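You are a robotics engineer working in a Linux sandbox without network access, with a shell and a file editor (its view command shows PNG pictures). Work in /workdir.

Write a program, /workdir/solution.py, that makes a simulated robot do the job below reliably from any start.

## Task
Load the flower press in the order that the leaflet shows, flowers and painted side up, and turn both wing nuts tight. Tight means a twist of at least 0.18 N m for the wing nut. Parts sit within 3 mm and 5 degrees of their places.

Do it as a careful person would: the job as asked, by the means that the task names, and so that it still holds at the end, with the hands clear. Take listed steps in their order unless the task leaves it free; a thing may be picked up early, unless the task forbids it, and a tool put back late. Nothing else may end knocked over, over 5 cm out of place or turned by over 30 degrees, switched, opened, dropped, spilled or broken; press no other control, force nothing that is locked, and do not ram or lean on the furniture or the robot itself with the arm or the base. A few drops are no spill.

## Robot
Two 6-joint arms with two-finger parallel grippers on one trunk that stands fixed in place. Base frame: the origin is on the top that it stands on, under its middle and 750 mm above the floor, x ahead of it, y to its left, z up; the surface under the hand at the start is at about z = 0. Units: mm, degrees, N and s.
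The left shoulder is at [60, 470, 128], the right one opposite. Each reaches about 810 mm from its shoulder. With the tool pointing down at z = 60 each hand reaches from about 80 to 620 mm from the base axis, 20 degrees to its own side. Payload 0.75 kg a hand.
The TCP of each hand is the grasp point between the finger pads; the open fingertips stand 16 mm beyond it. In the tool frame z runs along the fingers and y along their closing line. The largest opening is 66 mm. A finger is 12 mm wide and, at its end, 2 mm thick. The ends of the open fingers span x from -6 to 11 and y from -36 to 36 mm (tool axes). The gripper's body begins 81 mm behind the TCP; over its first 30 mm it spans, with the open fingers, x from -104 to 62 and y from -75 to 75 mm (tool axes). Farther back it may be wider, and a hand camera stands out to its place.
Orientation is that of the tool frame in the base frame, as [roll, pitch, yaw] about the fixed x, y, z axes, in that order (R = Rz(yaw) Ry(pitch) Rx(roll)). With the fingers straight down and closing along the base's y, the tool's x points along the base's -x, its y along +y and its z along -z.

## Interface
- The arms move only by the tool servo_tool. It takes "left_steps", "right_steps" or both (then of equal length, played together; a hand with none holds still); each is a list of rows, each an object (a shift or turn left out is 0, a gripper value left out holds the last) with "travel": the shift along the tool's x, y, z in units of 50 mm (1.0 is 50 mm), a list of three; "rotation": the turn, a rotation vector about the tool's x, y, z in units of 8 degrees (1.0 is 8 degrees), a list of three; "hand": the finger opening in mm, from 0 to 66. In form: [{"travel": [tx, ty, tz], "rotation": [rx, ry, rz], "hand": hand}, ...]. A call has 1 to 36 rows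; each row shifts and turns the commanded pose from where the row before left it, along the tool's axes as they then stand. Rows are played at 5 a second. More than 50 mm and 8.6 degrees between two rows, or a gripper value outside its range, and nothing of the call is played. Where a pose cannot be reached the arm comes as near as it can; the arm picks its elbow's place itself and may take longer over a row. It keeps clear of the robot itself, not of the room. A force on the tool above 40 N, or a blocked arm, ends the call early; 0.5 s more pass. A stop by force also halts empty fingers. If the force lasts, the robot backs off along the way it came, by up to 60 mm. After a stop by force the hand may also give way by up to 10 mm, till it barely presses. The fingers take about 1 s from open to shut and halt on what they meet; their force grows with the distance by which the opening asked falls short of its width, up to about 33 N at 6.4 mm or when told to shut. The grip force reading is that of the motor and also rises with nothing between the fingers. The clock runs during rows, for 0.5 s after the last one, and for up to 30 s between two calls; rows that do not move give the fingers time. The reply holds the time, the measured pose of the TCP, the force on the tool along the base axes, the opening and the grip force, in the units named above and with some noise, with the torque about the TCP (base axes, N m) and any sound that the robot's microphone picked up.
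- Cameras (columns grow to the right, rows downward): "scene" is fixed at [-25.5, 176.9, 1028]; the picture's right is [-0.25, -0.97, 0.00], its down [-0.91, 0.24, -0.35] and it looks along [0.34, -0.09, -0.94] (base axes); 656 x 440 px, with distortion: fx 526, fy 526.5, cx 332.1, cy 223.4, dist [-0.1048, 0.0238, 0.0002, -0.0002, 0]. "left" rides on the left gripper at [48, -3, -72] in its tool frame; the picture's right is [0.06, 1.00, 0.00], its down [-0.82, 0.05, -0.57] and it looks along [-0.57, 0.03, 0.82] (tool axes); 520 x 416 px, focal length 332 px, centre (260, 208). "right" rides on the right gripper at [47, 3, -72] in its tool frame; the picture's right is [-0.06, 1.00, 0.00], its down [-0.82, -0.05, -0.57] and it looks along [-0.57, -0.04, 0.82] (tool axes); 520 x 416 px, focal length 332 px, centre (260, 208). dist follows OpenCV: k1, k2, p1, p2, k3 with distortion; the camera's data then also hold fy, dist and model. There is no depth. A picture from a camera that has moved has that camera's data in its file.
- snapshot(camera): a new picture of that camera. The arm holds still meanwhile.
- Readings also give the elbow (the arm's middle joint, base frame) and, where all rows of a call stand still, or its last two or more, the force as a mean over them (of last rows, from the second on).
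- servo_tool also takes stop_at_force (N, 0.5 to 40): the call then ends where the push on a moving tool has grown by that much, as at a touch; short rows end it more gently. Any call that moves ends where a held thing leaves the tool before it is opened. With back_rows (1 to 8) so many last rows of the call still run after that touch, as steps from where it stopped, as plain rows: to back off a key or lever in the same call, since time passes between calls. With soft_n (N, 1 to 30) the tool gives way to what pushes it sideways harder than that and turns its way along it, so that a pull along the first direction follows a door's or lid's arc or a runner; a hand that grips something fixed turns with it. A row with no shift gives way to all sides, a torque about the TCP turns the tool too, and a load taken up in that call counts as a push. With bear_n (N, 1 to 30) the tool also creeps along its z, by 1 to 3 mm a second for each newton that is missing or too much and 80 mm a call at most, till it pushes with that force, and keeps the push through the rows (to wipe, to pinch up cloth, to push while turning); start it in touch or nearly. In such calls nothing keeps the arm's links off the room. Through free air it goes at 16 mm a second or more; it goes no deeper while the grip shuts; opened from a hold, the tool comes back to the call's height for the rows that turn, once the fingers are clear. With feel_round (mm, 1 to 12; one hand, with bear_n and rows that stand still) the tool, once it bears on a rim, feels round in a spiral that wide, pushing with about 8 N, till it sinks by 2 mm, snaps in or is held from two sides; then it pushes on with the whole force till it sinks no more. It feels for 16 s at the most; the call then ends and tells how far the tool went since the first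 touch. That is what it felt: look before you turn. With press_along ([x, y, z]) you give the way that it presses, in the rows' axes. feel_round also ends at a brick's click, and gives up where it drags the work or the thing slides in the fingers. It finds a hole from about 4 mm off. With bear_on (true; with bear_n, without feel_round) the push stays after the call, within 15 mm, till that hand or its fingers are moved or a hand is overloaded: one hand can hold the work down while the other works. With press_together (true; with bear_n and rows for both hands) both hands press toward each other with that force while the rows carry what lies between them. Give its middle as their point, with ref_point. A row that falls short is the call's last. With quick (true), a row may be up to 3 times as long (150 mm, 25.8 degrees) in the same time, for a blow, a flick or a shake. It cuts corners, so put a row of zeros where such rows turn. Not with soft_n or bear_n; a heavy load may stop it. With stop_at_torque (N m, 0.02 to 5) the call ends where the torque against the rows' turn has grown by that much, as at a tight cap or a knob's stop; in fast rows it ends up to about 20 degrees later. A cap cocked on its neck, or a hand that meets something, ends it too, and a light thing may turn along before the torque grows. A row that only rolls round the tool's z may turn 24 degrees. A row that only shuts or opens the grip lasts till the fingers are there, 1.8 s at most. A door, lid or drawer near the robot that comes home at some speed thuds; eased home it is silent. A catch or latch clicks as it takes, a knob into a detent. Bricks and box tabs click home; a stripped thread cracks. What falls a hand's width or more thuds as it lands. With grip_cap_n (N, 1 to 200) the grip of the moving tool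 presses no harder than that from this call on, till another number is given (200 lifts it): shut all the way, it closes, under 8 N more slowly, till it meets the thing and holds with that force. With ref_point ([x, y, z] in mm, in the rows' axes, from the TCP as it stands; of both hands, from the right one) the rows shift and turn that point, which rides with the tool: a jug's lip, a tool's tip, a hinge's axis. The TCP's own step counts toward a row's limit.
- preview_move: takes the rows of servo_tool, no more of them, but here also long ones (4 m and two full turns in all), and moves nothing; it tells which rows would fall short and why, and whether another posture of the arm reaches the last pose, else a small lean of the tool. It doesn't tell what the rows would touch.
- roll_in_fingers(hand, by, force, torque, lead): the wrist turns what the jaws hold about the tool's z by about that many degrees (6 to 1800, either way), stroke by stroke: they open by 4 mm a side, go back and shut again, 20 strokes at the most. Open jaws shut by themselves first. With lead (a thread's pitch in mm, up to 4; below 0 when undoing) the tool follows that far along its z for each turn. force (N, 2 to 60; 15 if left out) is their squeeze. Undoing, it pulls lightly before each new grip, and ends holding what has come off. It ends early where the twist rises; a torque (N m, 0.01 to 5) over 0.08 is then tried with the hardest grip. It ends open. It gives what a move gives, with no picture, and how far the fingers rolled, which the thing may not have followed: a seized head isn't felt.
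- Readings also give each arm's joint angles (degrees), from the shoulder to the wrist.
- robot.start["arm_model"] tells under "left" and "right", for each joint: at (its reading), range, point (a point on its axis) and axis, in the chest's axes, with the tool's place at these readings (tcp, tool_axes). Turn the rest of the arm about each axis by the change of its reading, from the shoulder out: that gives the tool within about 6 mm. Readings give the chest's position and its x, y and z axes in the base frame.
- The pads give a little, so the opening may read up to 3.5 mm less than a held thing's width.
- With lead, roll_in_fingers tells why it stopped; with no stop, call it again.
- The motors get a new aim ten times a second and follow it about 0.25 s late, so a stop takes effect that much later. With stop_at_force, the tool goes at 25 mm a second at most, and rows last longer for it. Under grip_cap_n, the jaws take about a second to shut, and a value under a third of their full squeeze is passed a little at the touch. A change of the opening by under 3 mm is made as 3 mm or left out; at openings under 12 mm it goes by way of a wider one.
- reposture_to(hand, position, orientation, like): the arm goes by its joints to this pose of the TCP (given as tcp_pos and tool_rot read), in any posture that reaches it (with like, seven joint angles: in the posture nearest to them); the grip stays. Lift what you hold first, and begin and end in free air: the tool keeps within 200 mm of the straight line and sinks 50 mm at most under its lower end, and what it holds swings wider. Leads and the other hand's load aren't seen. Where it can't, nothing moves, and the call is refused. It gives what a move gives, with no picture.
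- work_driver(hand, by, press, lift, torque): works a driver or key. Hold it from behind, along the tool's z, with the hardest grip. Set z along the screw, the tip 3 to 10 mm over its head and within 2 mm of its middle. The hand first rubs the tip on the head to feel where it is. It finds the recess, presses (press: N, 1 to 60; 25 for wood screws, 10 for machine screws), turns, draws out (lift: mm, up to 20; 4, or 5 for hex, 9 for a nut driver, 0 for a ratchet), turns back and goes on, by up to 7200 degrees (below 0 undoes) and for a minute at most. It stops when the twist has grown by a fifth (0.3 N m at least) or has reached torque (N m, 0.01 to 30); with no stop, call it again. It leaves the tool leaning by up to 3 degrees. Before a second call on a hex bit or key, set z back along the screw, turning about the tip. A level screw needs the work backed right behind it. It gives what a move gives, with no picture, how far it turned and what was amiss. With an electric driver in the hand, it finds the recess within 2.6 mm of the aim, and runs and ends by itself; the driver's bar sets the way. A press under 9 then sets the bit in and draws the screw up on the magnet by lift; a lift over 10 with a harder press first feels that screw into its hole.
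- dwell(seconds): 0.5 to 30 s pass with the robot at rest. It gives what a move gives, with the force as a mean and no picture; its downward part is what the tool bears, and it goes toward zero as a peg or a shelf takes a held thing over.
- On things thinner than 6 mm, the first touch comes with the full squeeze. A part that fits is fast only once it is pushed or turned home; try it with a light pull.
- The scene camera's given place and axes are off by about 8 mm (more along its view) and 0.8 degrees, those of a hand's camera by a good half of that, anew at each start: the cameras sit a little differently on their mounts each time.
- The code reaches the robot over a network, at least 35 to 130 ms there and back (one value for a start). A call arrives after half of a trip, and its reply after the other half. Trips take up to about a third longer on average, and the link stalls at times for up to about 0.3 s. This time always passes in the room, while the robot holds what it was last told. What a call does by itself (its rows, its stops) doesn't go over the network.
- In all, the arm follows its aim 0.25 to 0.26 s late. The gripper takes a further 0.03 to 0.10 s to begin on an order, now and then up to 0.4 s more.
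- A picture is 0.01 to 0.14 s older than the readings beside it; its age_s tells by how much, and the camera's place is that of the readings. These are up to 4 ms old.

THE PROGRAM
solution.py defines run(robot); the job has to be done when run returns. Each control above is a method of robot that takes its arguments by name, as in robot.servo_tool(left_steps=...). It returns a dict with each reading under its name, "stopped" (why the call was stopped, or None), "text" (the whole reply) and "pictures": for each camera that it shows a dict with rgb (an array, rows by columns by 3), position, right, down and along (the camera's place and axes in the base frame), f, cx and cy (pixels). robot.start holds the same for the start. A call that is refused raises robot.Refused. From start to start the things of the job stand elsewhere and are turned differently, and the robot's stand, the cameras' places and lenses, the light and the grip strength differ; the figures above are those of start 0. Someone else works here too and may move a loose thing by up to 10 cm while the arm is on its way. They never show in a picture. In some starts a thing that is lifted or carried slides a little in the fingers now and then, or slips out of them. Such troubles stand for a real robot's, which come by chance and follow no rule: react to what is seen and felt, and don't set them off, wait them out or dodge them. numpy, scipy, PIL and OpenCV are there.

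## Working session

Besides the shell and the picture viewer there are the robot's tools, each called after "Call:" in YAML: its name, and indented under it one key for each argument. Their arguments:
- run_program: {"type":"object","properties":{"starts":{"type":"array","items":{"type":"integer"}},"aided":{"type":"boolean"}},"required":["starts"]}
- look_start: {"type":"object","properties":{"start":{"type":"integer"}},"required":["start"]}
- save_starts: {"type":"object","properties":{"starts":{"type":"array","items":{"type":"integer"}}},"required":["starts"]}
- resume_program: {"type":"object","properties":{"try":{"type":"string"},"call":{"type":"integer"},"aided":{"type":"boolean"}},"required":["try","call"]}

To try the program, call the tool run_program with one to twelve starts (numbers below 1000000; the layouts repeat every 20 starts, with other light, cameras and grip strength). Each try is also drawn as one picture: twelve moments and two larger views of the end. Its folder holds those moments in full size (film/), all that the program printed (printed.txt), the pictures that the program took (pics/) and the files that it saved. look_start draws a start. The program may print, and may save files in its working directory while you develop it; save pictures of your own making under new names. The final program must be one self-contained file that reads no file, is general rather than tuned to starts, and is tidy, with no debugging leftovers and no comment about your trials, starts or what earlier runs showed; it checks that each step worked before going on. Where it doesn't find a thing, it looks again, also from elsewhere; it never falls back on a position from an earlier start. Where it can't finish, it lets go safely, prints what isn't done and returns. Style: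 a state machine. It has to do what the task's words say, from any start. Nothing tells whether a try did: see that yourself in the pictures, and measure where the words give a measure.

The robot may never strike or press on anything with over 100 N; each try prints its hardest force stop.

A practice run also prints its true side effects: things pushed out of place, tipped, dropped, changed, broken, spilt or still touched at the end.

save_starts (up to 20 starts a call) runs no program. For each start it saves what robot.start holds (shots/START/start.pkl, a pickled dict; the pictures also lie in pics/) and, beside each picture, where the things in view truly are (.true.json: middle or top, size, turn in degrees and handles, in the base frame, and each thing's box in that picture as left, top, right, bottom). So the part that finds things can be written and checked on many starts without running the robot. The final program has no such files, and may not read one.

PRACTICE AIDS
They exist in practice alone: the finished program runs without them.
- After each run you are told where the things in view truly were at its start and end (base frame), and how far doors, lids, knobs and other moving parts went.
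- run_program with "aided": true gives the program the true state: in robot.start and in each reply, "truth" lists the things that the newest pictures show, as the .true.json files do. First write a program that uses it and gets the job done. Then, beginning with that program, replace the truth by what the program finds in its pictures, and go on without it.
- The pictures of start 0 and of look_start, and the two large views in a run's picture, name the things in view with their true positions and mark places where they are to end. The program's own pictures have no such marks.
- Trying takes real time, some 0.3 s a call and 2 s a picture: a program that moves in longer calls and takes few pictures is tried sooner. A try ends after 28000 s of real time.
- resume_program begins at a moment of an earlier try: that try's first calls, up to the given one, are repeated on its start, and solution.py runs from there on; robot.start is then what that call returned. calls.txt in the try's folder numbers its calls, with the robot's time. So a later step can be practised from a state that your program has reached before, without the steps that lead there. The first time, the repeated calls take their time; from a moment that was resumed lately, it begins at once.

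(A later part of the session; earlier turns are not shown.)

```bash
cd /workdir; cat src/a_head.py src/b_view.py
```

```text
"""Loads the flower press in the leaflet's order and tightens both wing nuts.

Lengths are in mm, angles in degrees. A pose is a 4 x 4 matrix. "Read" poses are those the motors
report; "true" poses include the joint and camera errors, which each arm measures with its own camera.
"""
import collections
import itertools

import cv2
import numpy as np
from scipy.optimize import linear_sum_assignment

# Parts
PLATE_LENGTH, PLATE_WIDTH, HOLE_X, HOLE_R = 170.0, 52.0, 68.0, 3.4
THICKNESS = {"card": 4.0, "lavender": 4.0, "fern": 4.0, "daisy": 4.0, "board": 10.0, "spacer": 13.0, "washer": 2.0,
             "nut": 16.5}
RING_RADIUS = {"spacer": 10.0, "washer": 10.8}
RING_BEVEL = {"spacer": 0.75, "washer": 0.3}
BASE_LENGTH, BASE_WIDTH, BASE_TOP, BASE_SIDE = 209.0, 83.3, 14.2, 10.5
BOLT_R, BOLT_TOP = 3.0, 80.0
# A wing nut's frame lies midway between its wing tips, with y along the wings.
HUB_R, HUB_TOP, HUB_MIDDLE, WING_HALF, NUT_MIDDLE, NUT_SPAN, PITCH = 6.8, -7.2, -11.8, 1.6, -6.5, 36.8, 1.0
WING = np.array([(6, -14.9), (9.4, -13.9), (17.4, -4.2), (18.4, 0.3), (16.1, 4), (11.9, 4.1), (8.1, -0.4), (5.3, -6.7)])
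RAIL_TOP, TRAY_FLOOR, TRAY_RIM = 14.0, 5.0, 12.0

# Hand, in the tool frame. The finger's outline is given from its inner face at the tip.
FINGER = np.array([[13.8, 12.4, -10.0], [8.2, 1.8, 16.1], [8.2, 0.2, 16.1], [-1.5, 0.1, 15.9], [-15.8, 4.0, -25.0]])
TIP_X, TIP_Z, PAD_X, OPEN = 3.3, 16.0, 2.5, 66.0
TRAVEL_Z = 125.0
HAND_BOXES = [((-120, -26, -137), (-40, 26, -92)), ((-25, -78, -97), (25, 78, -71)), ((20, -15, -92), (62, 15, -69)),
              ((-30, -58, -72), (30, 58, -30)), ((-45, -45, -265), (45, 45, -97))]
HAND_POINTS = np.array([point for low, high in HAND_BOXES for point in itertools.product(*np.linspace(low, high, 3).T)])

# The leaflet is a standing tent card. Its frame lies in the middle of its front foot, with x toward its back.
LEAFLET_WIDTH, LEAFLET_HEIGHT, LEAFLET_LEAN = 420.0, 265.0, 28.0

# Both hands reach both bolts from straight above only while the base lies along x at this place.
WORK_X, BASE_GYRATION = 270.0, 105.0

# A nut is run down in full strokes for this many degrees, then in steps till the wrist reads this twist (N m).
# The reading includes the wrist's friction, so it is set well above the 0.18 N m asked for.
FREE_RUN, FULL_RUN, TIGHT = 1700.0, 2400.0, 0.42
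# The fingers turn a nut as a fork astride its hub: their opening, the angle at which they meet the wings,
# and how far short of that they close.
FORK, FORK_PLAY, FORK_SLACK = 20.0, 45.0, 20.0

# How far its command leads a joint that slides against its friction, and the pattern that shakes the joints loose.
FRICTION = np.array([0.2, 0.6, 0.5, 0.2, 0.35, 0.35])
QUIVER = np.array([0.4, 0.7, -0.8, 0.35, 0.5, 0.4])
SHOULDER = np.eye(6)[1]

X, Y, Z = np.eye(3)
UPSIDE_DOWN = np.diag([-1.0, 1.0, -1.0])


class Trouble(Exception):
    """A step did not work out."""


# ---------------------------------------------------------------- geometry

def rot(vector):
    return cv2.Rodrigues(np.radians(np.asarray(vector, float)))[0]


def rotvec(matrix):
    return np.degrees(cv2.Rodrigues(np.ascontiguousarray(matrix[:3, :3]))[0].ravel())


def frame(rotation=None, position=(0, 0, 0)):
    pose = np.eye(4)
    if rotation is not None:
        pose[:3, :3] = rotation
    pose[:3, 3] = position
    return pose


def shift(x=0.0, y=0.0, z=0.0):
    return frame(None, (x, y, z))


def turn(axis, angle):
    return frame(rot(np.asarray(axis, float) * angle))


def flat(x, y, z, yaw):
    return frame(rot(Z * yaw), (x, y, z))


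def twist(six):
    return frame(rot(six[3:]), six[:3])


def untwist(pose):
    return np.r_[pose[:3, 3], rotvec(pose)]


def inv(pose):
    return frame(pose[:3, :3].T, -pose[:3, :3].T @ pose[:3, 3])


def apply(pose, points):
    return np.asarray(points, float) @ pose[:3, :3].T + pose[:3, 3]


def unit(vector):
    return vector / (np.linalg.norm(vector, axis=-1, keepdims=True) + 1e-12)


def heading(pose):
    return np.degrees(np.arctan2(pose[1, 0], pose[0, 0]))


def tilt(pose):
    return np.degrees(np.arccos(np.clip(pose[2, 2], -1, 1)))


def wrap(angle, period=360.0):
    return (angle + period / 2) % period - period / 2


def levelled(pose, z, near):
    """A pose laid level at height z, and turned by half a turn if that brings its heading closer to near."""
    return flat(*pose[:2, 3], z, near + wrap(heading(pose) - near, 180))


def apart(a, b):
    """Level distance between two poses."""
    return np.linalg.norm(a[:2, 3] - b[:2, 3])


def pointing_down(position, yaw, pitch=0.0):
    """A tool pose whose camera faces along the heading yaw; pitch turns its gaze toward the vertical."""
    return frame(rot(Z * yaw) @ rot(Y * pitch) @ UPSIDE_DOWN, position)


def astride(point, across, down, depth):
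    """The tool pose that closes along across, points as near to down as it can, and has a point at this depth."""
    down = unit(down - across * (across @ down))
    return frame(np.c_[np.cross(across, down), across, down], point) @ shift(-PAD_X, 0, -depth)


def above_floor(pose, opening, floor):
    """A tool pose drawn back along the fingers, if need be, till their tips clear this height."""
    tips = apply(pose, [(x, y, TIP_Z) for x in FINGER[2:4, 0] for y in (opening / 2, -opening / 2)])
    return pose @ shift(z=max(0.0, floor - tips[:, 2].min()) / pose[2, 2])


def gauss_newton(residuals, x, rounds, step=0.01):
    """Minimises the sum of squares of what residuals(x) gives; returns x and the normal matrix."""
    for _ in range(rounds):
        r = residuals(x)
        jac = np.stack([(residuals(x + e * step) - r) / step for e in np.eye(len(x))], 1)
        normal = jac.T @ jac + 1e-9 * np.eye(len(x))
        x = x - np.linalg.solve(normal, jac.T @ r)
    return x, normal


class Chain:
    """The kinematics of one arm."""

    MOVING = [0, 1, 3, 4, 5, 6]

    def __init__(self, start, side):
        model = start["arm_model"][side]
        chest = frame(np.array(start["chest axes"]).T, start["chest position"])
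        self.home = np.array(model["at"])[self.MOVING]
        self.limits = np.array(model["range"])[self.MOVING]
        self.points = apply(chest, np.array(model["point"])[self.MOVING])
        self.axes = unit(np.array(model["axis"])[self.MOVING] @ chest[:3, :3].T)
        self.tool = read_pose(start, side)
        self.shoulder = self.points[1]

    def forward(self, q):
        """The tool's pose, and each joint's axis and a point on it."""
        pose, axes, points = np.eye(4), [], []
        for axis, point, angle in zip(self.axes, self.points, q - self.home):
            axes.append(pose[:3, :3] @ axis)
            points.append(pose[:3, :3] @ point + pose[:3, 3])
            rotation = rot(axis * angle)
            pose = pose @ frame(rotation, point - rotation @ point)
        return pose @ self.tool, np.array(axes), np.array(points)

    def pose(self, q):
        return self.forward(q)[0]

    def jacobian(self, q):
        pose, axes, points = self.forward(q)
        return pose, np.vstack([np.radians(np.cross(axes, pose[:3, 3] - points)).T, axes.T])

    def inverse(self, pose, q=None):
        """Joint angles for a pose, elbow up and wrist unflipped unless q says otherwise; None if there are none."""
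        seeded = q is not None
        if not seeded:
            q = self.home * [1, 1, 1, 0, 1, 1]
            way, was = pose[:2, 3] - self.shoulder[:2], self.tool[:2, 3] - self.shoulder[:2]
            q[0] += self.axes[0, 2] * wrap(np.degrees(np.arctan2(way[1], way[0]) - np.arctan2(was[1], was[0])))
            rest = self.pose(q)[:3, :3].T @ pose[:3, :3]
            spin = np.degrees(np.arctan2(rest[1, 0] - rest[0, 1], rest[0, 0] + rest[1, 1]))
            q[5] += spin * np.sign(self.axes[5] @ self.tool[:3, 2])
        for _ in range(40):
            now, jac = self.jacobian(q)
            error = np.r_[pose[:3, 3] - now[:3, 3], rotvec(pose[:3, :3] @ now[:3, :3].T)]
            if np.abs(error).max() < 2e-3:
                return q if seeded else np.r_[q[:5], wrap(q[5])]
            change = np.linalg.solve(jac.T @ jac + 1e-6 * np.eye(6), jac.T @ error)
            q = q + change * min(1.0, 20 / np.abs(change).max())
        return None

    def margin(self, q):
        """Degrees left to the nearest joint limit, stretched elbow or straight wrist."""
        if q is None:
            return -1e3
        return min((q - self.limits[:, 0]).min(), (self.limits[:, 1] - q).min(), q[2] - 12, q[4] - 12)


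def read_pose(reply, side):
    roll, pitch, yaw = reply[side + "_tool_rot"]
    return frame(rot(Z * yaw) @ rot(Y * pitch) @ rot(X * roll), reply[side + "_tcp_pos"])


def camera_pose(picture):
    u, _, vt = np.linalg.svd(np.array([picture["right"], picture["down"], picture["along"]], float).T)
    return frame(u @ vt, picture["position"])


# ---------------------------------------------------------------- outlines
# An outline is, for an eye given in the thing's frame: edge points, outward normals and tangents.

def join(*outlines):
    return tuple(np.vstack(parts) for parts in zip(*outlines))


def level_edge(points, normals):
    return points, normals, np.cross(Z, normals)


def slab_outline(eye, length, width, height):
    """The silhouette of a slab with round corners whose top is at z = 0."""
    xs, ys = np.linspace(6 - length / 2, length / 2 - 6, 40), np.linspace(6 - width / 2, width / 2 - 6, 16)
    points = np.array([(x, s * width / 2, 0) for s in (1, -1) for x in xs]
                      + [(s * length / 2, y, 0) for s in (1, -1) for y in ys])
    normals = np.array([Y * s for s in (1, -1) for _ in xs] + [X * s for s in (1, -1) for _ in ys])
    points[((eye - points) * normals).sum(1) > 0, 2] = -height
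    return level_edge(points, normals)


def circle_outline(centre, radius, count=16, eye=None, side=0):
    """A level circle; with an eye, only its near (side 1) or far (side -1) part."""
    angles = np.arange(count) * 2 * np.pi / count
    normals = np.c_[np.cos(angles), np.sin(angles), 0 * angles]
    if side:
        normals = normals[side * (normals @ (eye - centre) - radius) > 0]
    return level_edge(centre + radius * normals, normals)


def rod_outline(eye, centre, radius, low, high, count):
    """The two flanks of an upright cylinder."""
    way = eye[:2] - centre[:2]
    middle, half = np.arctan2(way[1], way[0]), np.arccos(min(1.0, radius / (np.linalg.norm(way) + 1e-6)))
    normals = np.repeat([[np.cos(a), np.sin(a), 0] for a in (middle + half, middle - half)], count, 0)
    points = np.r_[centre[:2], 0] + radius * normals + np.outer(np.tile(np.linspace(low, high, count), 2), Z)
    return points, normals, np.tile(Z, (2 * count, 1))


def plate_outline(kind):
    def outline(eye):
        return join(slab_outline(eye, PLATE_LENGTH, PLATE_WIDTH, THICKNESS[kind]),
                    circle_outline(X * HOLE_X, HOLE_R), circle_outline(-X * HOLE_X, HOLE_R))
    return outline


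def ring_outline(kind):
    """A spacer or a washer whose top is at z = 0."""
    radius, height, bevel = RING_RADIUS[kind], THICKNESS[kind], RING_BEVEL[kind]

    def outline(eye):
        parts = [circle_outline(-bevel * Z, radius, 56, eye, -1), circle_outline((bevel - height) * Z, radius, 56, eye, 1)]
        if kind == "spacer":
            return join(*parts, circle_outline(0 * Z, HOLE_R, 20))
        if np.hypot(*eye[:2]) > 0.3 * eye[2] and eye[2] < 120:
            parts.append(circle_outline(0 * Z, radius - bevel, 56, eye, 1))
        return join(*parts, circle_outline(0 * Z, HOLE_R, 28, eye, 1), circle_outline(-height * Z, HOLE_R, 28, eye, -1))
    return outline


def nut_bodies():
    """The corners of a wing nut's hub and of both its wings."""
    rim = circle_outline(0 * Z, HUB_R, 20)[0]
    wing = np.array([(x, y, z) for y, z in WING for x in (WING_HALF, -WING_HALF)])
    return [np.vstack([rim + Z * (0.3 - THICKNESS["nut"]), rim + Z * (HUB_TOP - 0.3)]), wing, wing * [1, -1, 1]]


def nut_outline(eye, bodies=nut_bodies()):
    """The silhouette of a wing nut."""
    ahead = unit(Z * NUT_MIDDLE - eye)
    side = unit(np.cross(ahead, X if abs(ahead[0]) < 0.7 else Y))
    axes = np.array([side, np.cross(ahead, side)])

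    def seen(points):
        return (points - eye) @ axes.T / ((points - eye) @ ahead)[:, None] * np.linalg.norm(eye)

    hulls = [body[cv2.convexHull(seen(body).astype(np.float32), returnPoints=False).ravel()] for body in bodies]
    parts = []
    for hull in hulls:
        edges = np.roll(hull, -1, 0) - hull
        ends = np.r_[0, np.cumsum(np.linalg.norm(edges @ axes.T, axis=1))]
        along = np.arange(0.5, ends[-1], 1.3)
        edge = np.searchsorted(ends, along) - 1
        points = hull[edge] + ((along - ends[edge]) / np.diff(ends)[edge])[:, None] * edges[edge]
        normals, outside = unit(np.cross(edges[edge], ahead)), np.ones(len(points), bool)
        for other in hulls:
            if other is not hull:
                corners = seen(other)
                inward = unit(np.roll(corners, -1, 0) - corners)[:, ::-1] * [-1, 1]
                outside &= ((seen(points)[:, None] - corners) * inward).sum(2).min(1) < -0.4
        parts.append((points[outside], normals[outside], unit(edges[edge])[outside]))
    return join(*parts)


def wings_outline(eye):
    """What shows of a wing nut while fingers hold its hub."""
    outline = nut_outline(eye)
    return tuple(part[abs(outline[0][:, 1]) > HUB_R + 1.7] for part in outline)


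def behind_box(eye, points, low, high):
    """Which points a box hides from the eye."""
    ray = points - eye + 1e-9
    a, b = (np.asarray(low) - eye) / ray, (np.asarray(high) - eye) / ray
    enter, leave = np.minimum(a, b).max(1), np.maximum(a, b).min(1)
    return (enter < leave) & (enter < 1) & (leave > 0)


def base_outline(stack, covered=(0.0, 0.0)):
    """The base under plates of this height; covered tells how far other parts reach up each bolt beyond that."""
    def outline(eye):
        parts, top = [slab_outline(eye, BASE_LENGTH, BASE_WIDTH, BASE_SIDE)], BOLT_TOP - BASE_TOP
        for x, extra in zip((HOLE_X, -HOLE_X), covered):
            low = stack + extra + 4
            if low < top - 3:
                parts.append(rod_outline(eye, X * x, BOLT_R, low, top - 2, max(4, int((top - low) / 3))))
                parts.append(circle_outline(np.array([x, 0, top - 0.4]), BOLT_R - 0.1, 24, eye, -1))
        points, normals, tangents = join(*parts)
        half = np.array([PLATE_LENGTH / 2 + 3, PLATE_WIDTH / 2 + 3, 0])
        keep = ~behind_box(eye, points, -half, half + Z * (stack + 1)) | (stack == 0)
        return points[keep], normals[keep], tangents[keep]
    return outline


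def finger_outline(opening):
    def outline(eye):
        parts = []
        for s in (1, -1):
            corners = (FINGER + Y * opening / 2) * [1, s, 1]
            for a, b, count, normal in ((0, 1, 14, X), (2, 3, 10, -Y * s), (3, 4, 16, -Y * s)):
                along = np.linspace(0.1, 0.9, count)[:, None]
                parts.append((corners[a] + along * (corners[b] - corners[a]), np.tile(normal, (count, 1)),
< truncated lines 359-578 >
...h=330.0):
        """A grid of points on the level z round the spot looked at, their pixels and which are visible."""
        middle = self.on_level(self.centre - [0, 60], z)
        steps = np.arange(-reach, reach, scale)
        grid = np.dstack([*np.meshgrid(middle[0] + steps, middle[1] + steps), np.full((len(steps),) * 2, z)])
        pixels = self.pixels(grid)
        steep = np.linalg.norm(grid[..., :2] - self.camera[:2, 3], axis=2) < 1.8 * (self.camera[2, 3] - z)
        return grid, pixels, self.sees(pixels) & steep

    def stencil(self, z, layers, period=180, most=4, scale=2.5):
        """Level poses at which coloured boxes match best.

        Each layer is (colour mask, weight, box, box cut out of it), a box being (middle x, length, width).
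        """
        grid, pixels, visible = self.from_above(z, scale)
        steps = np.arange(-125, 125.1, scale)
        xs, ys = np.meshgrid(steps, steps)
        maps = [self.sample(layer[0].astype(np.float32), pixels) * visible for layer in layers]
        visible = visible.astype(np.float32)
        best, best_yaw = np.full(visible.shape, -9.0), np.zeros(visible.shape)
        for yaw in range(0, period, 6):
            c, s = np.cos(np.radians(yaw)), np.sin(np.radians(yaw))
            u, v, score = c * xs + s * ys, c * ys - s * xs, 0
            for image, (_, weight, *boxes) in zip(maps, layers):
                inside = [(abs(u - x) <= length / 2) & (abs(v) <= width / 2) for x, length, width in boxes]
                kernel = (inside[0] & ~inside[1] if len(boxes) > 1 else inside[0]).astype(np.float32)
                kernel /= kernel.sum()
                cover = cv2.filter2D(visible, -1, kernel, borderType=cv2.BORDER_CONSTANT)
                share = cv2.filter2D(image, -1, kernel, borderType=cv2.BORDER_CONSTANT)
                score = score + weight * share / (0.3 + 0.7 * cover)
            best_yaw[score > best] = yaw
            best = np.maximum(best, score)
        found = []
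        for _ in range(most):
            at = np.unravel_index(best.argmax(), best.shape)
            found.append((best[at], flat(*grid[at], best_yaw[at])))
            local = apply(inv(found[-1][1]), grid)
            best[(abs(local[..., 0]) < 100) & (abs(local[..., 1]) < 45)] = -9
        return found

    def share(self, mask, pose, length, width):
        """The part of a level box's visible area that the mask covers, and the part that is visible."""
        xs, ys = np.meshgrid(np.linspace(-length / 2, length / 2, 41), np.linspace(-width / 2, width / 2, 15))
        pixels = self.pixels(apply(pose, np.dstack([xs, ys, 0 * xs])))
        visible = self.sees(pixels)
        return (self.sample(mask.astype(np.float32), pixels) * visible).sum() / max(1, visible.sum()), visible.mean()

    def plate_kind(self, pose):
        """Which plate lies at this pose, or None; pale papers go by their flowers, as bright light bleaches them."""
        shares = {name: self.share(self.colour(name), pose, PLATE_LENGTH - 10, PLATE_WIDTH - 8)[0] for name in COLOURS}
        pale = shares["plain"] + shares["pink"] + shares["blue"] > 0.35
        tests = {"card": shares["tan"] > 0.65, "board": shares["teal"] > 0.4,
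                 "fern": pale and (shares["leaf"] > 0.04 or shares["pink"] > 0.4),
                 "lavender": pale and shares["purple"] > 0.025,
                 "daisy": shares["blue"] > 0.3 or (shares["plain"] + shares["blue"] > 0.75 and shares["yolk"] > 0.006)}
        return next((kind for kind, passed in tests.items() if passed), None)

    def leaning_plate(self, kind, pose):
        """The best fit of a plate that is seen near this pose but need not lie level."""
        outline, camera, fits = plate_outline(kind), self.camera, []
        for roll, pitch in itertools.product(range(-36, 37, 12), range(-16, 17, 8)):
            lean = turn(Y, pitch) @ turn(X, roll)
            z = max(pose[2, 3], THICKNESS[kind] + abs(lean[2, :2]) @ (PLATE_LENGTH, PLATE_WIDTH) / 2)
            start = inv(camera) @ flat(*self.on_level(self.pixels(pose[:3, 3]), z), heading(pose)) @ lean
            fits.append(self.fit(outline, self.slide(outline, start, 10, 6), (8, 8, 12, 6, 4, 6), (9, 6, 4, 3, 2, 2)))
        fit = max(fits, key=lambda fit: fit.count)
        fit.pose = camera @ fit.pose
        return fit

    def plates(self, kind, leaning=False):
        """Fits of all plates of this kind in view: on the tray's rails, lower down or, if asked for, leaning."""
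        whole, around = (0, PLATE_LENGTH, PLATE_WIDTH), (0, PLATE_LENGTH + 24, PLATE_WIDTH + 24)
        mask = self.colour({"card": "tan", "lavender": "purple", "fern": "leaf", "daisy": "blue", "board": "teal"}[kind])
        if kind in ("lavender", "fern"):
            paper = self.colour("plain") | self.colour("pink") & (kind == "fern")
            flower = (31, 50, 28) if kind == "lavender" else (0, 112, 28)
            layers = [(mask, 1.2, flower), (mask | paper, 0.4, whole), (mask | paper, -0.3, around, whole)]
        else:
            layers = [(mask, 1, whole, (0, 110, 30)), (mask, -1, around, whole)]
        if mask.sum() < 100:
            return []
        fits = []
        for level in (RAIL_TOP, 0.0):
            z = level + THICKNESS[kind]
            for score, pose in self.stencil(z, layers, 360 if kind == "lavender" else 180, 4 if kind == "card" else 1):
                if score > 0.4 and all(apart(pose, other.pose) > 35 for other in fits):
                    fit = self.locate(plate_outline(kind), pose, 8, 6)
                    if leaning and not fit.good(count=50):
                        fit = self.leaning_plate(kind, pose)
                    if fit.good(count=50) and self.plate_kind(fit.pose) == kind:
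                        fits.append(fit)
            if fits and kind != "card":
                break
        return fits

    def base(self, stack, covered):
        """The fit of the press's base, if it is in view."""
        mask, whole = self.colour("tan"), (0, BASE_LENGTH + 4, BASE_WIDTH + 4)
        around = (0, BASE_LENGTH + 34, BASE_WIDTH + 34)
        layers = [(mask, 1, whole, (0, PLATE_LENGTH, PLATE_WIDTH)), (mask | self.colour("tray"), -1, around, whole)]
        for score, pose in self.stencil(BASE_TOP - 3, layers, most=2):
            if score > 0.35:
                fit = self.locate(base_outline(stack, covered), shift(z=3) @ pose, 10, 6)
                if fit.good():
                    return fit
        return None

    def rings(self, kind, z):
        """Fits of the spacers or washers in view whose tops lie at about this height."""
        grid, pixels, visible = self.from_above(z, 1.0, 230.0)
        lab, radius = self.sample(self.lab, pixels), RING_RADIUS[kind]
        tint = self.sample(self.colour("tan" if kind == "spacer" else "steel").astype(np.float32), pixels) * visible
        face, rim, bore = np.zeros((3, *visible.shape), np.float32)
        for angle in np.arange(12) * np.pi / 6:
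            def at(image, distance):
                return np.roll(image, np.round(distance * np.array([np.sin(angle), np.cos(angle)])).astype(int), (0, 1))
            face += at(tint, 7) / 12
            rim += np.minimum(np.linalg.norm(at(lab, radius + 2.5) - at(lab, radius - 2.5), axis=2) / 9, 1) / 12
            bore += np.minimum(np.linalg.norm(at(lab, 6) - at(lab, 2), axis=2) / 12, 1) / 12
        score, fits = face * rim * bore, []
        while score.max() > 0.3 and len(fits) < 6:
            spot = grid[np.unravel_index(score.argmax(), score.shape)]
            score[np.linalg.norm(grid - spot, axis=2) < 16] = 0
            fit = self.fit(ring_outline(kind), inv(self.camera) @ shift(*spot), (3, 3, 3, 1, 1, 1), (4, 3, 2, 2))
            fit.pose = self.camera @ fit.pose
            fits.append(fit)
        return fits

    def shows_plate(self, kind, pose):
        """Whether a plate lies at this pose; a card's edges hardly show against the base, so its colour has to do."""
        fit = self.locate(plate_outline(kind), pose, 6, 2)
        LOG.append((kind, round(fit.share, 2), fit.count, self.plate_kind(pose), (fit.pose - pose)[:3, 3]))  # dev
        if kind == "card":
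            return self.plate_kind(pose) == kind
        return self.plate_kind(fit.pose) == kind and fit.good(0.55) and np.linalg.norm((fit.pose - pose)[:3, 3]) < 7

    def shows_ring(self, kind, pose):
        """Whether a spacer or a washer sits level on a bolt at this pose."""
        outline = ring_outline(kind)
        start = self.camera @ self.slide(outline, inv(self.camera) @ pose, 7.5, 0, 1.5)
        fit = triangulate([self], outline, start, (2, 2, 1.5, 1, 1, 0.1), (7, 5, 4, 3))
        pixels = self.pixels(apply(fit.pose, [circle_outline(0 * Z, radius, 24)[0] for radius in (6, 7, 8, 9)]))
        red, blue = (np.median(self.sample(image, pixels)) for image in (self.red, self.blue))
        LOG.append((kind, round(fit.share, 2), fit.count, round(red, 2), round(blue, 2), (fit.pose - pose)[:3, 3]))  # dev
        return fit.good(0.55, 25) and apart(fit.pose, pose) < 8.5 and red > -0.2 and (blue < -0.1) == (kind == "spacer")

    def brassiness(self):
        """From 0 to 1, how much each pixel looks like brass; a glaring highlight may be."""
        yellow = np.clip((-self.blue - 0.3) / 0.3, 0, 1) * (self.red > -0.08) * (self.bright > 0.12)
        return np.maximum(yellow, 0.6 * np.clip((self.bright - 1.0) / 0.1, 0, 1)).astype(np.float32)

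    def brass_spots(self, z):
        """Places at this height where there is about a nut's worth of brass."""
        grid, pixels, visible = self.from_above(z, 2.0, 260.0)
        brass = self.sample(self.colour("brass").astype(np.float32), pixels) * visible
        amount = 4 * cv2.filter2D(brass, -1, cv2.getStructuringElement(cv2.MORPH_ELLIPSE, (25, 25)).astype(np.float32))
        spots = []
        while amount.max() > 45 and len(spots) < 5:
            near = np.linalg.norm(grid - grid[np.unravel_index(amount.argmax(), amount.shape)], axis=2) < 25
            spots.append(np.average(grid[near], 0, brass[near] + 1e-6))
            amount[np.linalg.norm(grid - spots[-1], axis=2) < 42] = 0
        return spots

    def nut_guesses(self, outline, poses, plane, most=8):
        """Those of these poses, shifted within a plane, in which a nut's silhouette best matches the brass."""
        image, into, guesses = cv2.GaussianBlur(self.brassiness(), (0, 0), 1.0), inv(self.camera), []
        grid, middle = np.arange(-12, 12.1, 1.5), apply(poses[0], Z * NUT_MIDDLE)
        offsets = np.array([(a, b) for a in grid for b in grid]) @ plane
        moved = self.pixels(middle + offsets) - self.pixels(middle)
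        for pose in poses:
            _, pixels, across = self.trace(outline, into @ pose)
            tried = pixels + moved[:, None]
            if len(pixels) > 20:
                score = (self.sample(image, tried - 2.5 * across) - self.sample(image, tried + 2.5 * across)).sum(1)
                guesses.append((score.max() / (len(pixels) + 30), shift(*offsets[score.argmax()]) @ pose))
        return [pose for _, pose in sorted(guesses, key=lambda guess: -guess[0])[:most]]


def locate_nut(views, outline, poses, plane, spread):
    """The best fit of a wing nut that is in about one of these poses, give or take a shift within a plane."""
    guesses = views[0].nut_guesses(outline, poses, plane)
    fits = [triangulate(views, outline, pose, spread, (9, 6, 4, 3, 3, 2)) for pose in guesses]
    return max(fits, key=lambda fit: fit.share, default=Fit(None))


# ---------------------------------------------------------------- the leaflet

# How strongly a panel that shows each plate is tinted green, yellow, pink and blue.
DRAWN = {"card": (0.01, 0.33, 0.01, 0.01), "lavender": (0.0, 0.13, 0.02, 0.0), "fern": (0.0, 0.12, 0.14, 0.0),
         "daisy": (0.12, 0.13, 0.02, 0.07), "board": (0.42, 0.13, 0.0, 0.0)}


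def stroke(y, height, length, slope=0.0):
    """Points along a line on the leaflet's sheet, given by its middle, in the leaflet's frame."""
    along = np.linspace(-length / 2, length / 2, 14)
    return apply(turn(Y, LEAFLET_LEAN), np.c_[0 * along, y + along, height + slope * along])


def locate_leaflet(views):
    """The leaflet's pose, found by its two drawings of the finished press, and how well they match (0 to 1)."""
    teal = np.vstack([stroke(-143, 38, 80), stroke(-143, 57, 80), stroke(-22, 53, 70, 0.25)])
    brown = np.vstack([stroke(-143, 29, 100), stroke(-143, 66, 100), stroke(-15, 29, 80, 0.24)])
    paper = np.vstack([stroke(-143, 16, 100), stroke(-143, 79, 100), stroke(-15, 14, 80, 0.24)])
    layers = []
    for view in views:
        tints = [np.clip(-view.red / 0.3, 0, 1), np.clip(-view.blue / 0.35, 0, 1) * (view.red > 0)]
        layers += [(view, image.astype(np.float32), points)
                   for image, points in zip(tints + [1 - np.maximum(*tints)], (teal, brown, paper))]

    def search(middle, reach, step):
        xs, ys, yaws = (np.arange(m - r, m + r + 0.1, s) for m, r, s in zip(middle, reach, step))
        places, best = np.array([(x, y, 0) for x in xs for y in ys]), (-1, middle)
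        for yaw in yaws:
            hits, seen = np.zeros((2, len(layers), len(places)))
            for i, (view, image, points) in enumerate(layers):
                pixels = view.pixels(apply(turn(Z, yaw), points) + places[:, None])
                visible = view.sees(pixels)
                hits[i], seen[i] = (view.sample(image, pixels) * visible).mean(1), visible.mean(1)
            hits, seen = (values.reshape(-1, 3, len(places)).sum(0) for values in (hits, seen))
            score = (hits / np.maximum(seen, 0.9)).prod(0) ** (1 / 3)
            best = max(best, (score.max(), (*places[score.argmax(), :2], yaw)))
        return best

    score, (x, y, yaw) = search(search((550, 20, 0), (102, 228, 16), (6, 8, 8))[1], (9, 9, 6), (1.5, 1.5, 1))
    return flat(x, y, 0, yaw), score


def read_leaflet(views, leaflet):
    """The plates that panels 2 to 9 show, in order; None if a panel is not in view."""
    kinds, costs = ["card"] * 3 + list(DRAWN), []
    for panel in range(1, 9):
        y, height = 161 - 79.5 * (panel % 5), 218 - 85 * (panel // 5)
        patch, tints = apply(leaflet, [stroke(y, height + up, 50, 0.25) for up in np.arange(-22, 22.1, 1.5)]), []
        for view in views:
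            if view.sees(view.pixels(patch)).all():
                rgb = view.sample(view.rgb, view.pixels(patch)).reshape(-1, 3)
                rgb = rgb / np.median(rgb[rgb.sum(1) >= np.percentile(rgb.sum(1), 75)], 0)
                red, blue = np.log(rgb[:, [0, 2]] / rgb[:, [1]]).T
                tints.append(np.percentile([-red, -blue, red + blue, blue], 90, axis=1))
        if not tints:
            return None
        costs.append([np.linalg.norm(np.mean(tints, 0) - DRAWN[kind]) for kind in kinds])
    return [kinds[column] for column in linear_sum_assignment(costs)[1]]
LOG = []  # dev
```

```bash
cd /workdir; sed -n 125,360p src/b_view.py
```

```text
def finger_outline(opening):
    def outline(eye):
        parts = []
        for s in (1, -1):
            corners = (FINGER + Y * opening / 2) * [1, s, 1]
            for a, b, count, normal in ((0, 1, 14, X), (2, 3, 10, -Y * s), (3, 4, 16, -Y * s)):
                along = np.linspace(0.1, 0.9, count)[:, None]
                parts.append((corners[a] + along * (corners[b] - corners[a]), np.tile(normal, (count, 1)),
                              np.tile(unit(corners[b] - corners[a]), (count, 1))))
        return join(*parts)
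    return outline


# ---------------------------------------------------------------- pictures

# Colours as log(red / green) and log(blue / green) against the table, with how far they may stray.
COLOURS = {
    "tan": (0.12, -0.23, 0.1, 0.125), "tray": (-0.2, -0.16, 0.11, 0.11), "pink": (0.09, 0.06, 0.065, 0.07),
    "blue": (-0.15, 0.08, 0.105, 0.135), "teal": (-0.75, 0.04, 0.5, 0.13), "purple": (0.14, 0.35, 0.16, 0.22),
    "plain": (0.0, 0.0, 0.055, 0.065), "brass": (0.28, -1.2, 0.3, 0.72), "steel": (0.0, 0.06, 0.08, 0.12),
    "leaf": (-0.29, -0.39, 0.17, 0.2), "yolk": (0.04, -0.5, 0.08, 0.38),
}


class Fit:
    """An outline laid onto a picture: its pose, how well the edges agree, and how firmly they fix the pose."""

    def __init__(self, pose, share=0.0, count=0, firmness=None):
        self.pose, self.share, self.count, self.firmness = pose, share, count, firmness

    def good(self, share=0.62, count=40):
        return self.share >= share and self.count >= count


def fit_outline(sights, outline, pose, spread, reaches=(6, 4, 3, 2, 2), prior=None):
    """Refines a pose on the edges of one or more views; it stays within about spread of the prior.

    Each sight is a view and the transform that takes the pose into that view's camera frame.
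    """
    prior = pose if prior is None else prior
    x, spread = untwist(inv(prior) @ pose), np.asarray(spread, float)
    for reach in reaches:
        traces, found = [], []
        for view, into in sights:
            points, pixels, across = view.trace(outline, into @ prior @ twist(x))
            if len(points) < 10:
                return Fit(prior)
            offset, strength = view.edges(pixels, across, reach)
            traces.append((view, into @ prior, points, pixels + offset[:, None] * across, across))
            found = np.r_[found, strength > 1.0]

        def misses(x):
            return np.concatenate([((view.project(apply(start @ twist(x), points)) - targets) * across).sum(1)
                                   for view, start, points, targets, across in traces])

        for _ in range(3):
            weight = found / (1 + (misses(x) / (0.3 * reach)) ** 2) / max(0.7, reach / 4)
            x, normal = gauss_newton(lambda x: np.r_[weight * misses(x), x / spread], x, 1)
    agree = found * (np.abs(misses(x)) < 0.45 * max(2, reaches[-1]))
    return Fit(prior @ twist(x), agree.mean(), agree.sum(), normal - np.diag(spread ** -2.0))


def triangulate(views, outline, pose, spread, reaches):
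    """Refines a pose in the base frame on several views at once."""
    return fit_outline([(view, inv(view.camera)) for view in views], outline, pose, spread, reaches)


class View:
    """One picture from a hand's camera, evened out in brightness and colour."""

    def __init__(self, arm, picture, opening):
        self.arm, self.opening = arm, opening
        self.f = picture["f"]
        self.centre = np.array([picture["cx"], picture["cy"]]) - 0.5
        self.q = arm.chain.inverse(camera_pose(picture) @ inv(arm.nominal_mount), arm.q)
        self.raw = picture["rgb"]
        self.height, self.width = self.raw.shape[:2]
        self.develop()

    def develop(self):
        self.free = self.free_of_fingers()
        rgb = self.raw.astype(np.float32) + 1
        clipped = np.clip((rgb.min(2, keepdims=True) - 235) / 20, 0, 1)
        rgb = rgb / (self.arm.white * (1 - clipped) + clipped).astype(np.float32)
        self.rgb = rgb / np.float32(np.percentile(rgb.max(2)[self.free], 80) / 0.82)
        lab = cv2.cvtColor(np.clip(self.rgb / 1.15, 0, 1), cv2.COLOR_RGB2Lab) * np.float32([0.65, 1.1, 1.1])
        self.lab = cv2.GaussianBlur(lab, (0, 0), 0.7)
        smooth = cv2.GaussianBlur(self.rgb, (0, 0), 0.9) + 0.01
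        self.red, self.blue = np.log(smooth[..., 0] / smooth[..., 1]), np.log(smooth[..., 2] / smooth[..., 1])
        self.bright = smooth.max(2)

    @property
    def tool(self):
        return self.arm.true_pose(self.q)

    @property
    def camera(self):
        return self.tool @ self.arm.mount

    def project(self, points):
        """Pixels of points given in the camera's frame."""
        return points[..., :2] / np.maximum(points[..., 2:], 1.0) * self.f + self.centre

    def pixels(self, points):
        """Pixels of points given in the base frame."""
        return self.project(apply(inv(self.camera), points))

    def on_level(self, pixels, z):
        """Where the rays through these pixels meet the height z."""
        camera = self.camera
        offsets = (np.asarray(pixels, float) - self.centre) / self.f
        rays = np.concatenate([offsets, np.ones_like(offsets[..., :1])], -1) @ camera[:3, :3].T
        return camera[:3, 3] + rays * ((z - camera[2, 3]) / np.minimum(rays[..., 2:], -1e-3))

    def free_of_fingers(self):
        mask = np.zeros((self.height, self.width), np.uint8)
        for s in (1, -1):
            root = FINGER[3] + 1.9 * (FINGER[4] - FINGER[3])
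            corners = np.vstack([FINGER[0] + Y * 70, FINGER, root, root + Y * 70]) + Y * self.opening / 2
            pixels = self.project(apply(inv(self.arm.mount), corners * [1, s, 1]))
            cv2.fillPoly(mask, [np.round(pixels).astype(np.int32)], 1)
        return cv2.dilate(mask, np.ones((7, 7), np.uint8)) == 0

    def sees(self, pixels, border=3):
        col, row = np.round(pixels[..., 0]).astype(int), np.round(pixels[..., 1]).astype(int)
        inside = (col >= border) & (col < self.width - border) & (row >= border) & (row < self.height - border)
        return inside & self.free[np.clip(row, 0, self.height - 1), np.clip(col, 0, self.width - 1)]

    def colour(self, name):
        red, blue, red_range, blue_range = COLOURS[name]
        near = ((self.red - red) / red_range) ** 2 + ((self.blue - blue) / blue_range) ** 2 < 1
        return near & (self.bright > (0.15 if name == "brass" else 0.3)) & self.free

    @staticmethod
    def sample(image, pixels):
        pixels = pixels.astype(np.float32)
        return cv2.remap(image, pixels[..., 0], pixels[..., 1], cv2.INTER_LINEAR, borderMode=cv2.BORDER_REPLICATE)

    def trace(self, outline, pose):
        """The visible points of an outline at this pose in the camera's frame, their pixels and their normals."""
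        points, normals, tangents = outline(inv(pose)[:3, 3])
        seen = apply(pose, points)
        pixels = self.project(seen)
        across = unit((self.project(apply(pose, points + 0.1 * tangents)) - pixels)[:, ::-1] * [1, -1])
        across *= np.sign(((self.project(apply(pose, points + 0.1 * normals)) - pixels) * across).sum(1))[:, None]
        keep = self.sees(pixels) & (seen[:, 2] > 20)
        return points[keep], pixels[keep], across[keep]

    def edges(self, pixels, across, reach):
        """How far the likeliest edge lies along each normal, and its strength."""
        steps = np.arange(-reach - 1, reach + 1.01, 0.5)
        along = across[:, ::-1] * [1, -1]
        line = pixels[:, None] + steps[:, None] * across[:, None]
        profile = sum(self.sample(self.lab, line + k * along[:, None]) for k in (-1, 0, 1)) / 3
        slope = np.linalg.norm(profile[:, 2:] - profile[:, :-2], axis=2)
        steps, inner = steps[2:-2], slope[:, 1:-1]
        peaks = (inner >= slope[:, 2:]) & (inner >= slope[:, :-2]) & self.sees(line[:, 2:-2], 1)
        score = peaks * inner * np.exp(-0.5 * (steps / reach) ** 2)
        rows, best = np.arange(len(pixels)), score.argmax(1)
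        a, b, c = slope[rows, best], slope[rows, best + 1], slope[rows, best + 2]
        return steps[best] + np.clip(0.25 * (a - c) / np.minimum(a - 2 * b + c, -1e-6), -0.5, 0.5), score.max(1)

    def slide(self, outline, pose, reach, swing, step=2.0):
        """Tries shifts and turns of a pose (camera frame) within its own plane for the best-matching edges."""
        points, pixels, across = self.trace(outline, pose)
        if len(points) < 10:
            return pose
        grid = np.arange(-reach, reach + 0.01, step)
        offsets = np.array([(x, y, 0) for x in grid for y in grid])
        best = (-1, pose)
        for angle in np.arange(-swing, swing + 0.01, step):
            tried = self.project(apply(pose, apply(turn(Z, angle), points) + offsets[:, None]))
            span = across * max(1.5, 0.6 * step * self.f / pose[2, 3])
            jump = np.linalg.norm(self.sample(self.lab, tried + span) - self.sample(self.lab, tried - span), axis=2)
            score = (np.minimum(jump, 14) * self.sees(tried)).sum(1)
            if score.max() > best[0]:
                best = (score.max(), pose @ shift(*offsets[score.argmax()]) @ turn(Z, angle))
        return best[1]

    def fit(self, outline, pose, spread, reaches=(6, 4, 3, 2, 2), prior=None):
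        """Refines a pose given in the camera's frame."""
        return fit_outline([(self, np.eye(4))], outline, pose, spread, reaches, prior)

    def locate(self, outline, pose, reach=0, swing=0):
        """Finds a thing that lies level near this pose (base frame)."""
        camera = self.camera
        seen = inv(camera) @ pose
        if reach:
            seen = self.slide(outline, seen, reach, swing)
        doubt = self.arm.doubt
        fit = self.fit(outline, seen, [8, 8, 0.6 * doubt, 0.2 * doubt, 0.2 * doubt, 6],
                       (12, 9, 6, 4, 3, 2, 2) if doubt > 2 else (7, 5, 3, 2, 2))
        fit.seen, fit.pose = fit.pose, camera @ fit.pose
        return fit

    def held(self, kind, held, spread):
        """The fit of a part between the fingers, near this pose in the tool's frame."""
        prior = inv(self.arm.mount) @ held
        if kind in RING_RADIUS:
            self.free = np.ones_like(self.free)
            outline, reaches = ring_outline(kind), (3, 2, 2)
        else:
            outline, reaches = nut_outline if kind == "nut" else plate_outline(kind), (6, 4, 3, 2, 2)
        near = [shift(x) for x in (0, 1.2, -1.2, 2.5, -2.5, 4, -4)]
        near += [shift(x) @ turn(Y, s * spread[4]) for x in (0, 2, -2) for s in (1, -1)]
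        fit = max((self.fit(outline, prior @ start, spread, reaches, prior) for start in near), key=lambda fit: fit.count)
        if not fit.good(0.6, 20):
            slid = itertools.product((-6, -3, 0, 3, 6), (-9, -6, -3, 0, 3, 6, 9), (-20, -10, 0, 10, 20))
            fits = [self.fit(outline, prior @ shift(x, 0, z) @ turn(Y, pitch), spread, reaches) for x, z, pitch in slid]
            fit = max([fit] + [other for other in fits if other.good(0.7, 20)], key=lambda fit: fit.count)
        fit.pose = self.arm.mount @ fit.pose
        return fit

    def patch(self, pose, length, width):
        xs, ys = np.meshgrid(np.arange(-length / 2, length / 2 + 0.1), np.arange(-width / 2, width / 2 + 0.1))
        return self.sample(self.lab, self.pixels(apply(pose, np.dstack([xs, ys, 0 * xs]))))

    def clutter(self, pose, length, width):
        """How much there is to see within a level box."""
        return np.abs(np.gradient(self.patch(pose, length, width), axis=(0, 1))).mean()

    def crowding(self, pose, width):
        """How far from plain and alike the ground is where two fingers would close on a thing of this width."""
        sides = [pose @ shift(0, s * (width / 2 + 6.5)) for s in (1, -1)]
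        hues = np.vstack([self.patch(side, 16, 9) for side in sides])[..., 1:]
        return sum(self.clutter(side, 16, 9) for side in sides) + 0.3 * hues.std((0, 1)).sum()

    def from_above(self, z, scale=2.5, reach=330.0):
        """A grid of points on the level z round the spot looked at, their pixels and which are visible."""
        middle = self.on_level(self.centre - [0, 60], z)
        steps = np.arange(-reach, reach, scale)
        grid = np.dstack([*np.meshgrid(middle[0] + steps, middle[1] + steps), np.full((len(steps),) * 2, z)])
        pixels = self.pixels(grid)
        steep = np.linalg.norm(grid[..., :2] - self.camera[:2, 3], axis=2) < 1.8 * (self.camera[2, 3] - z)
        return grid, pixels, self.sees(pixels) & steep
```

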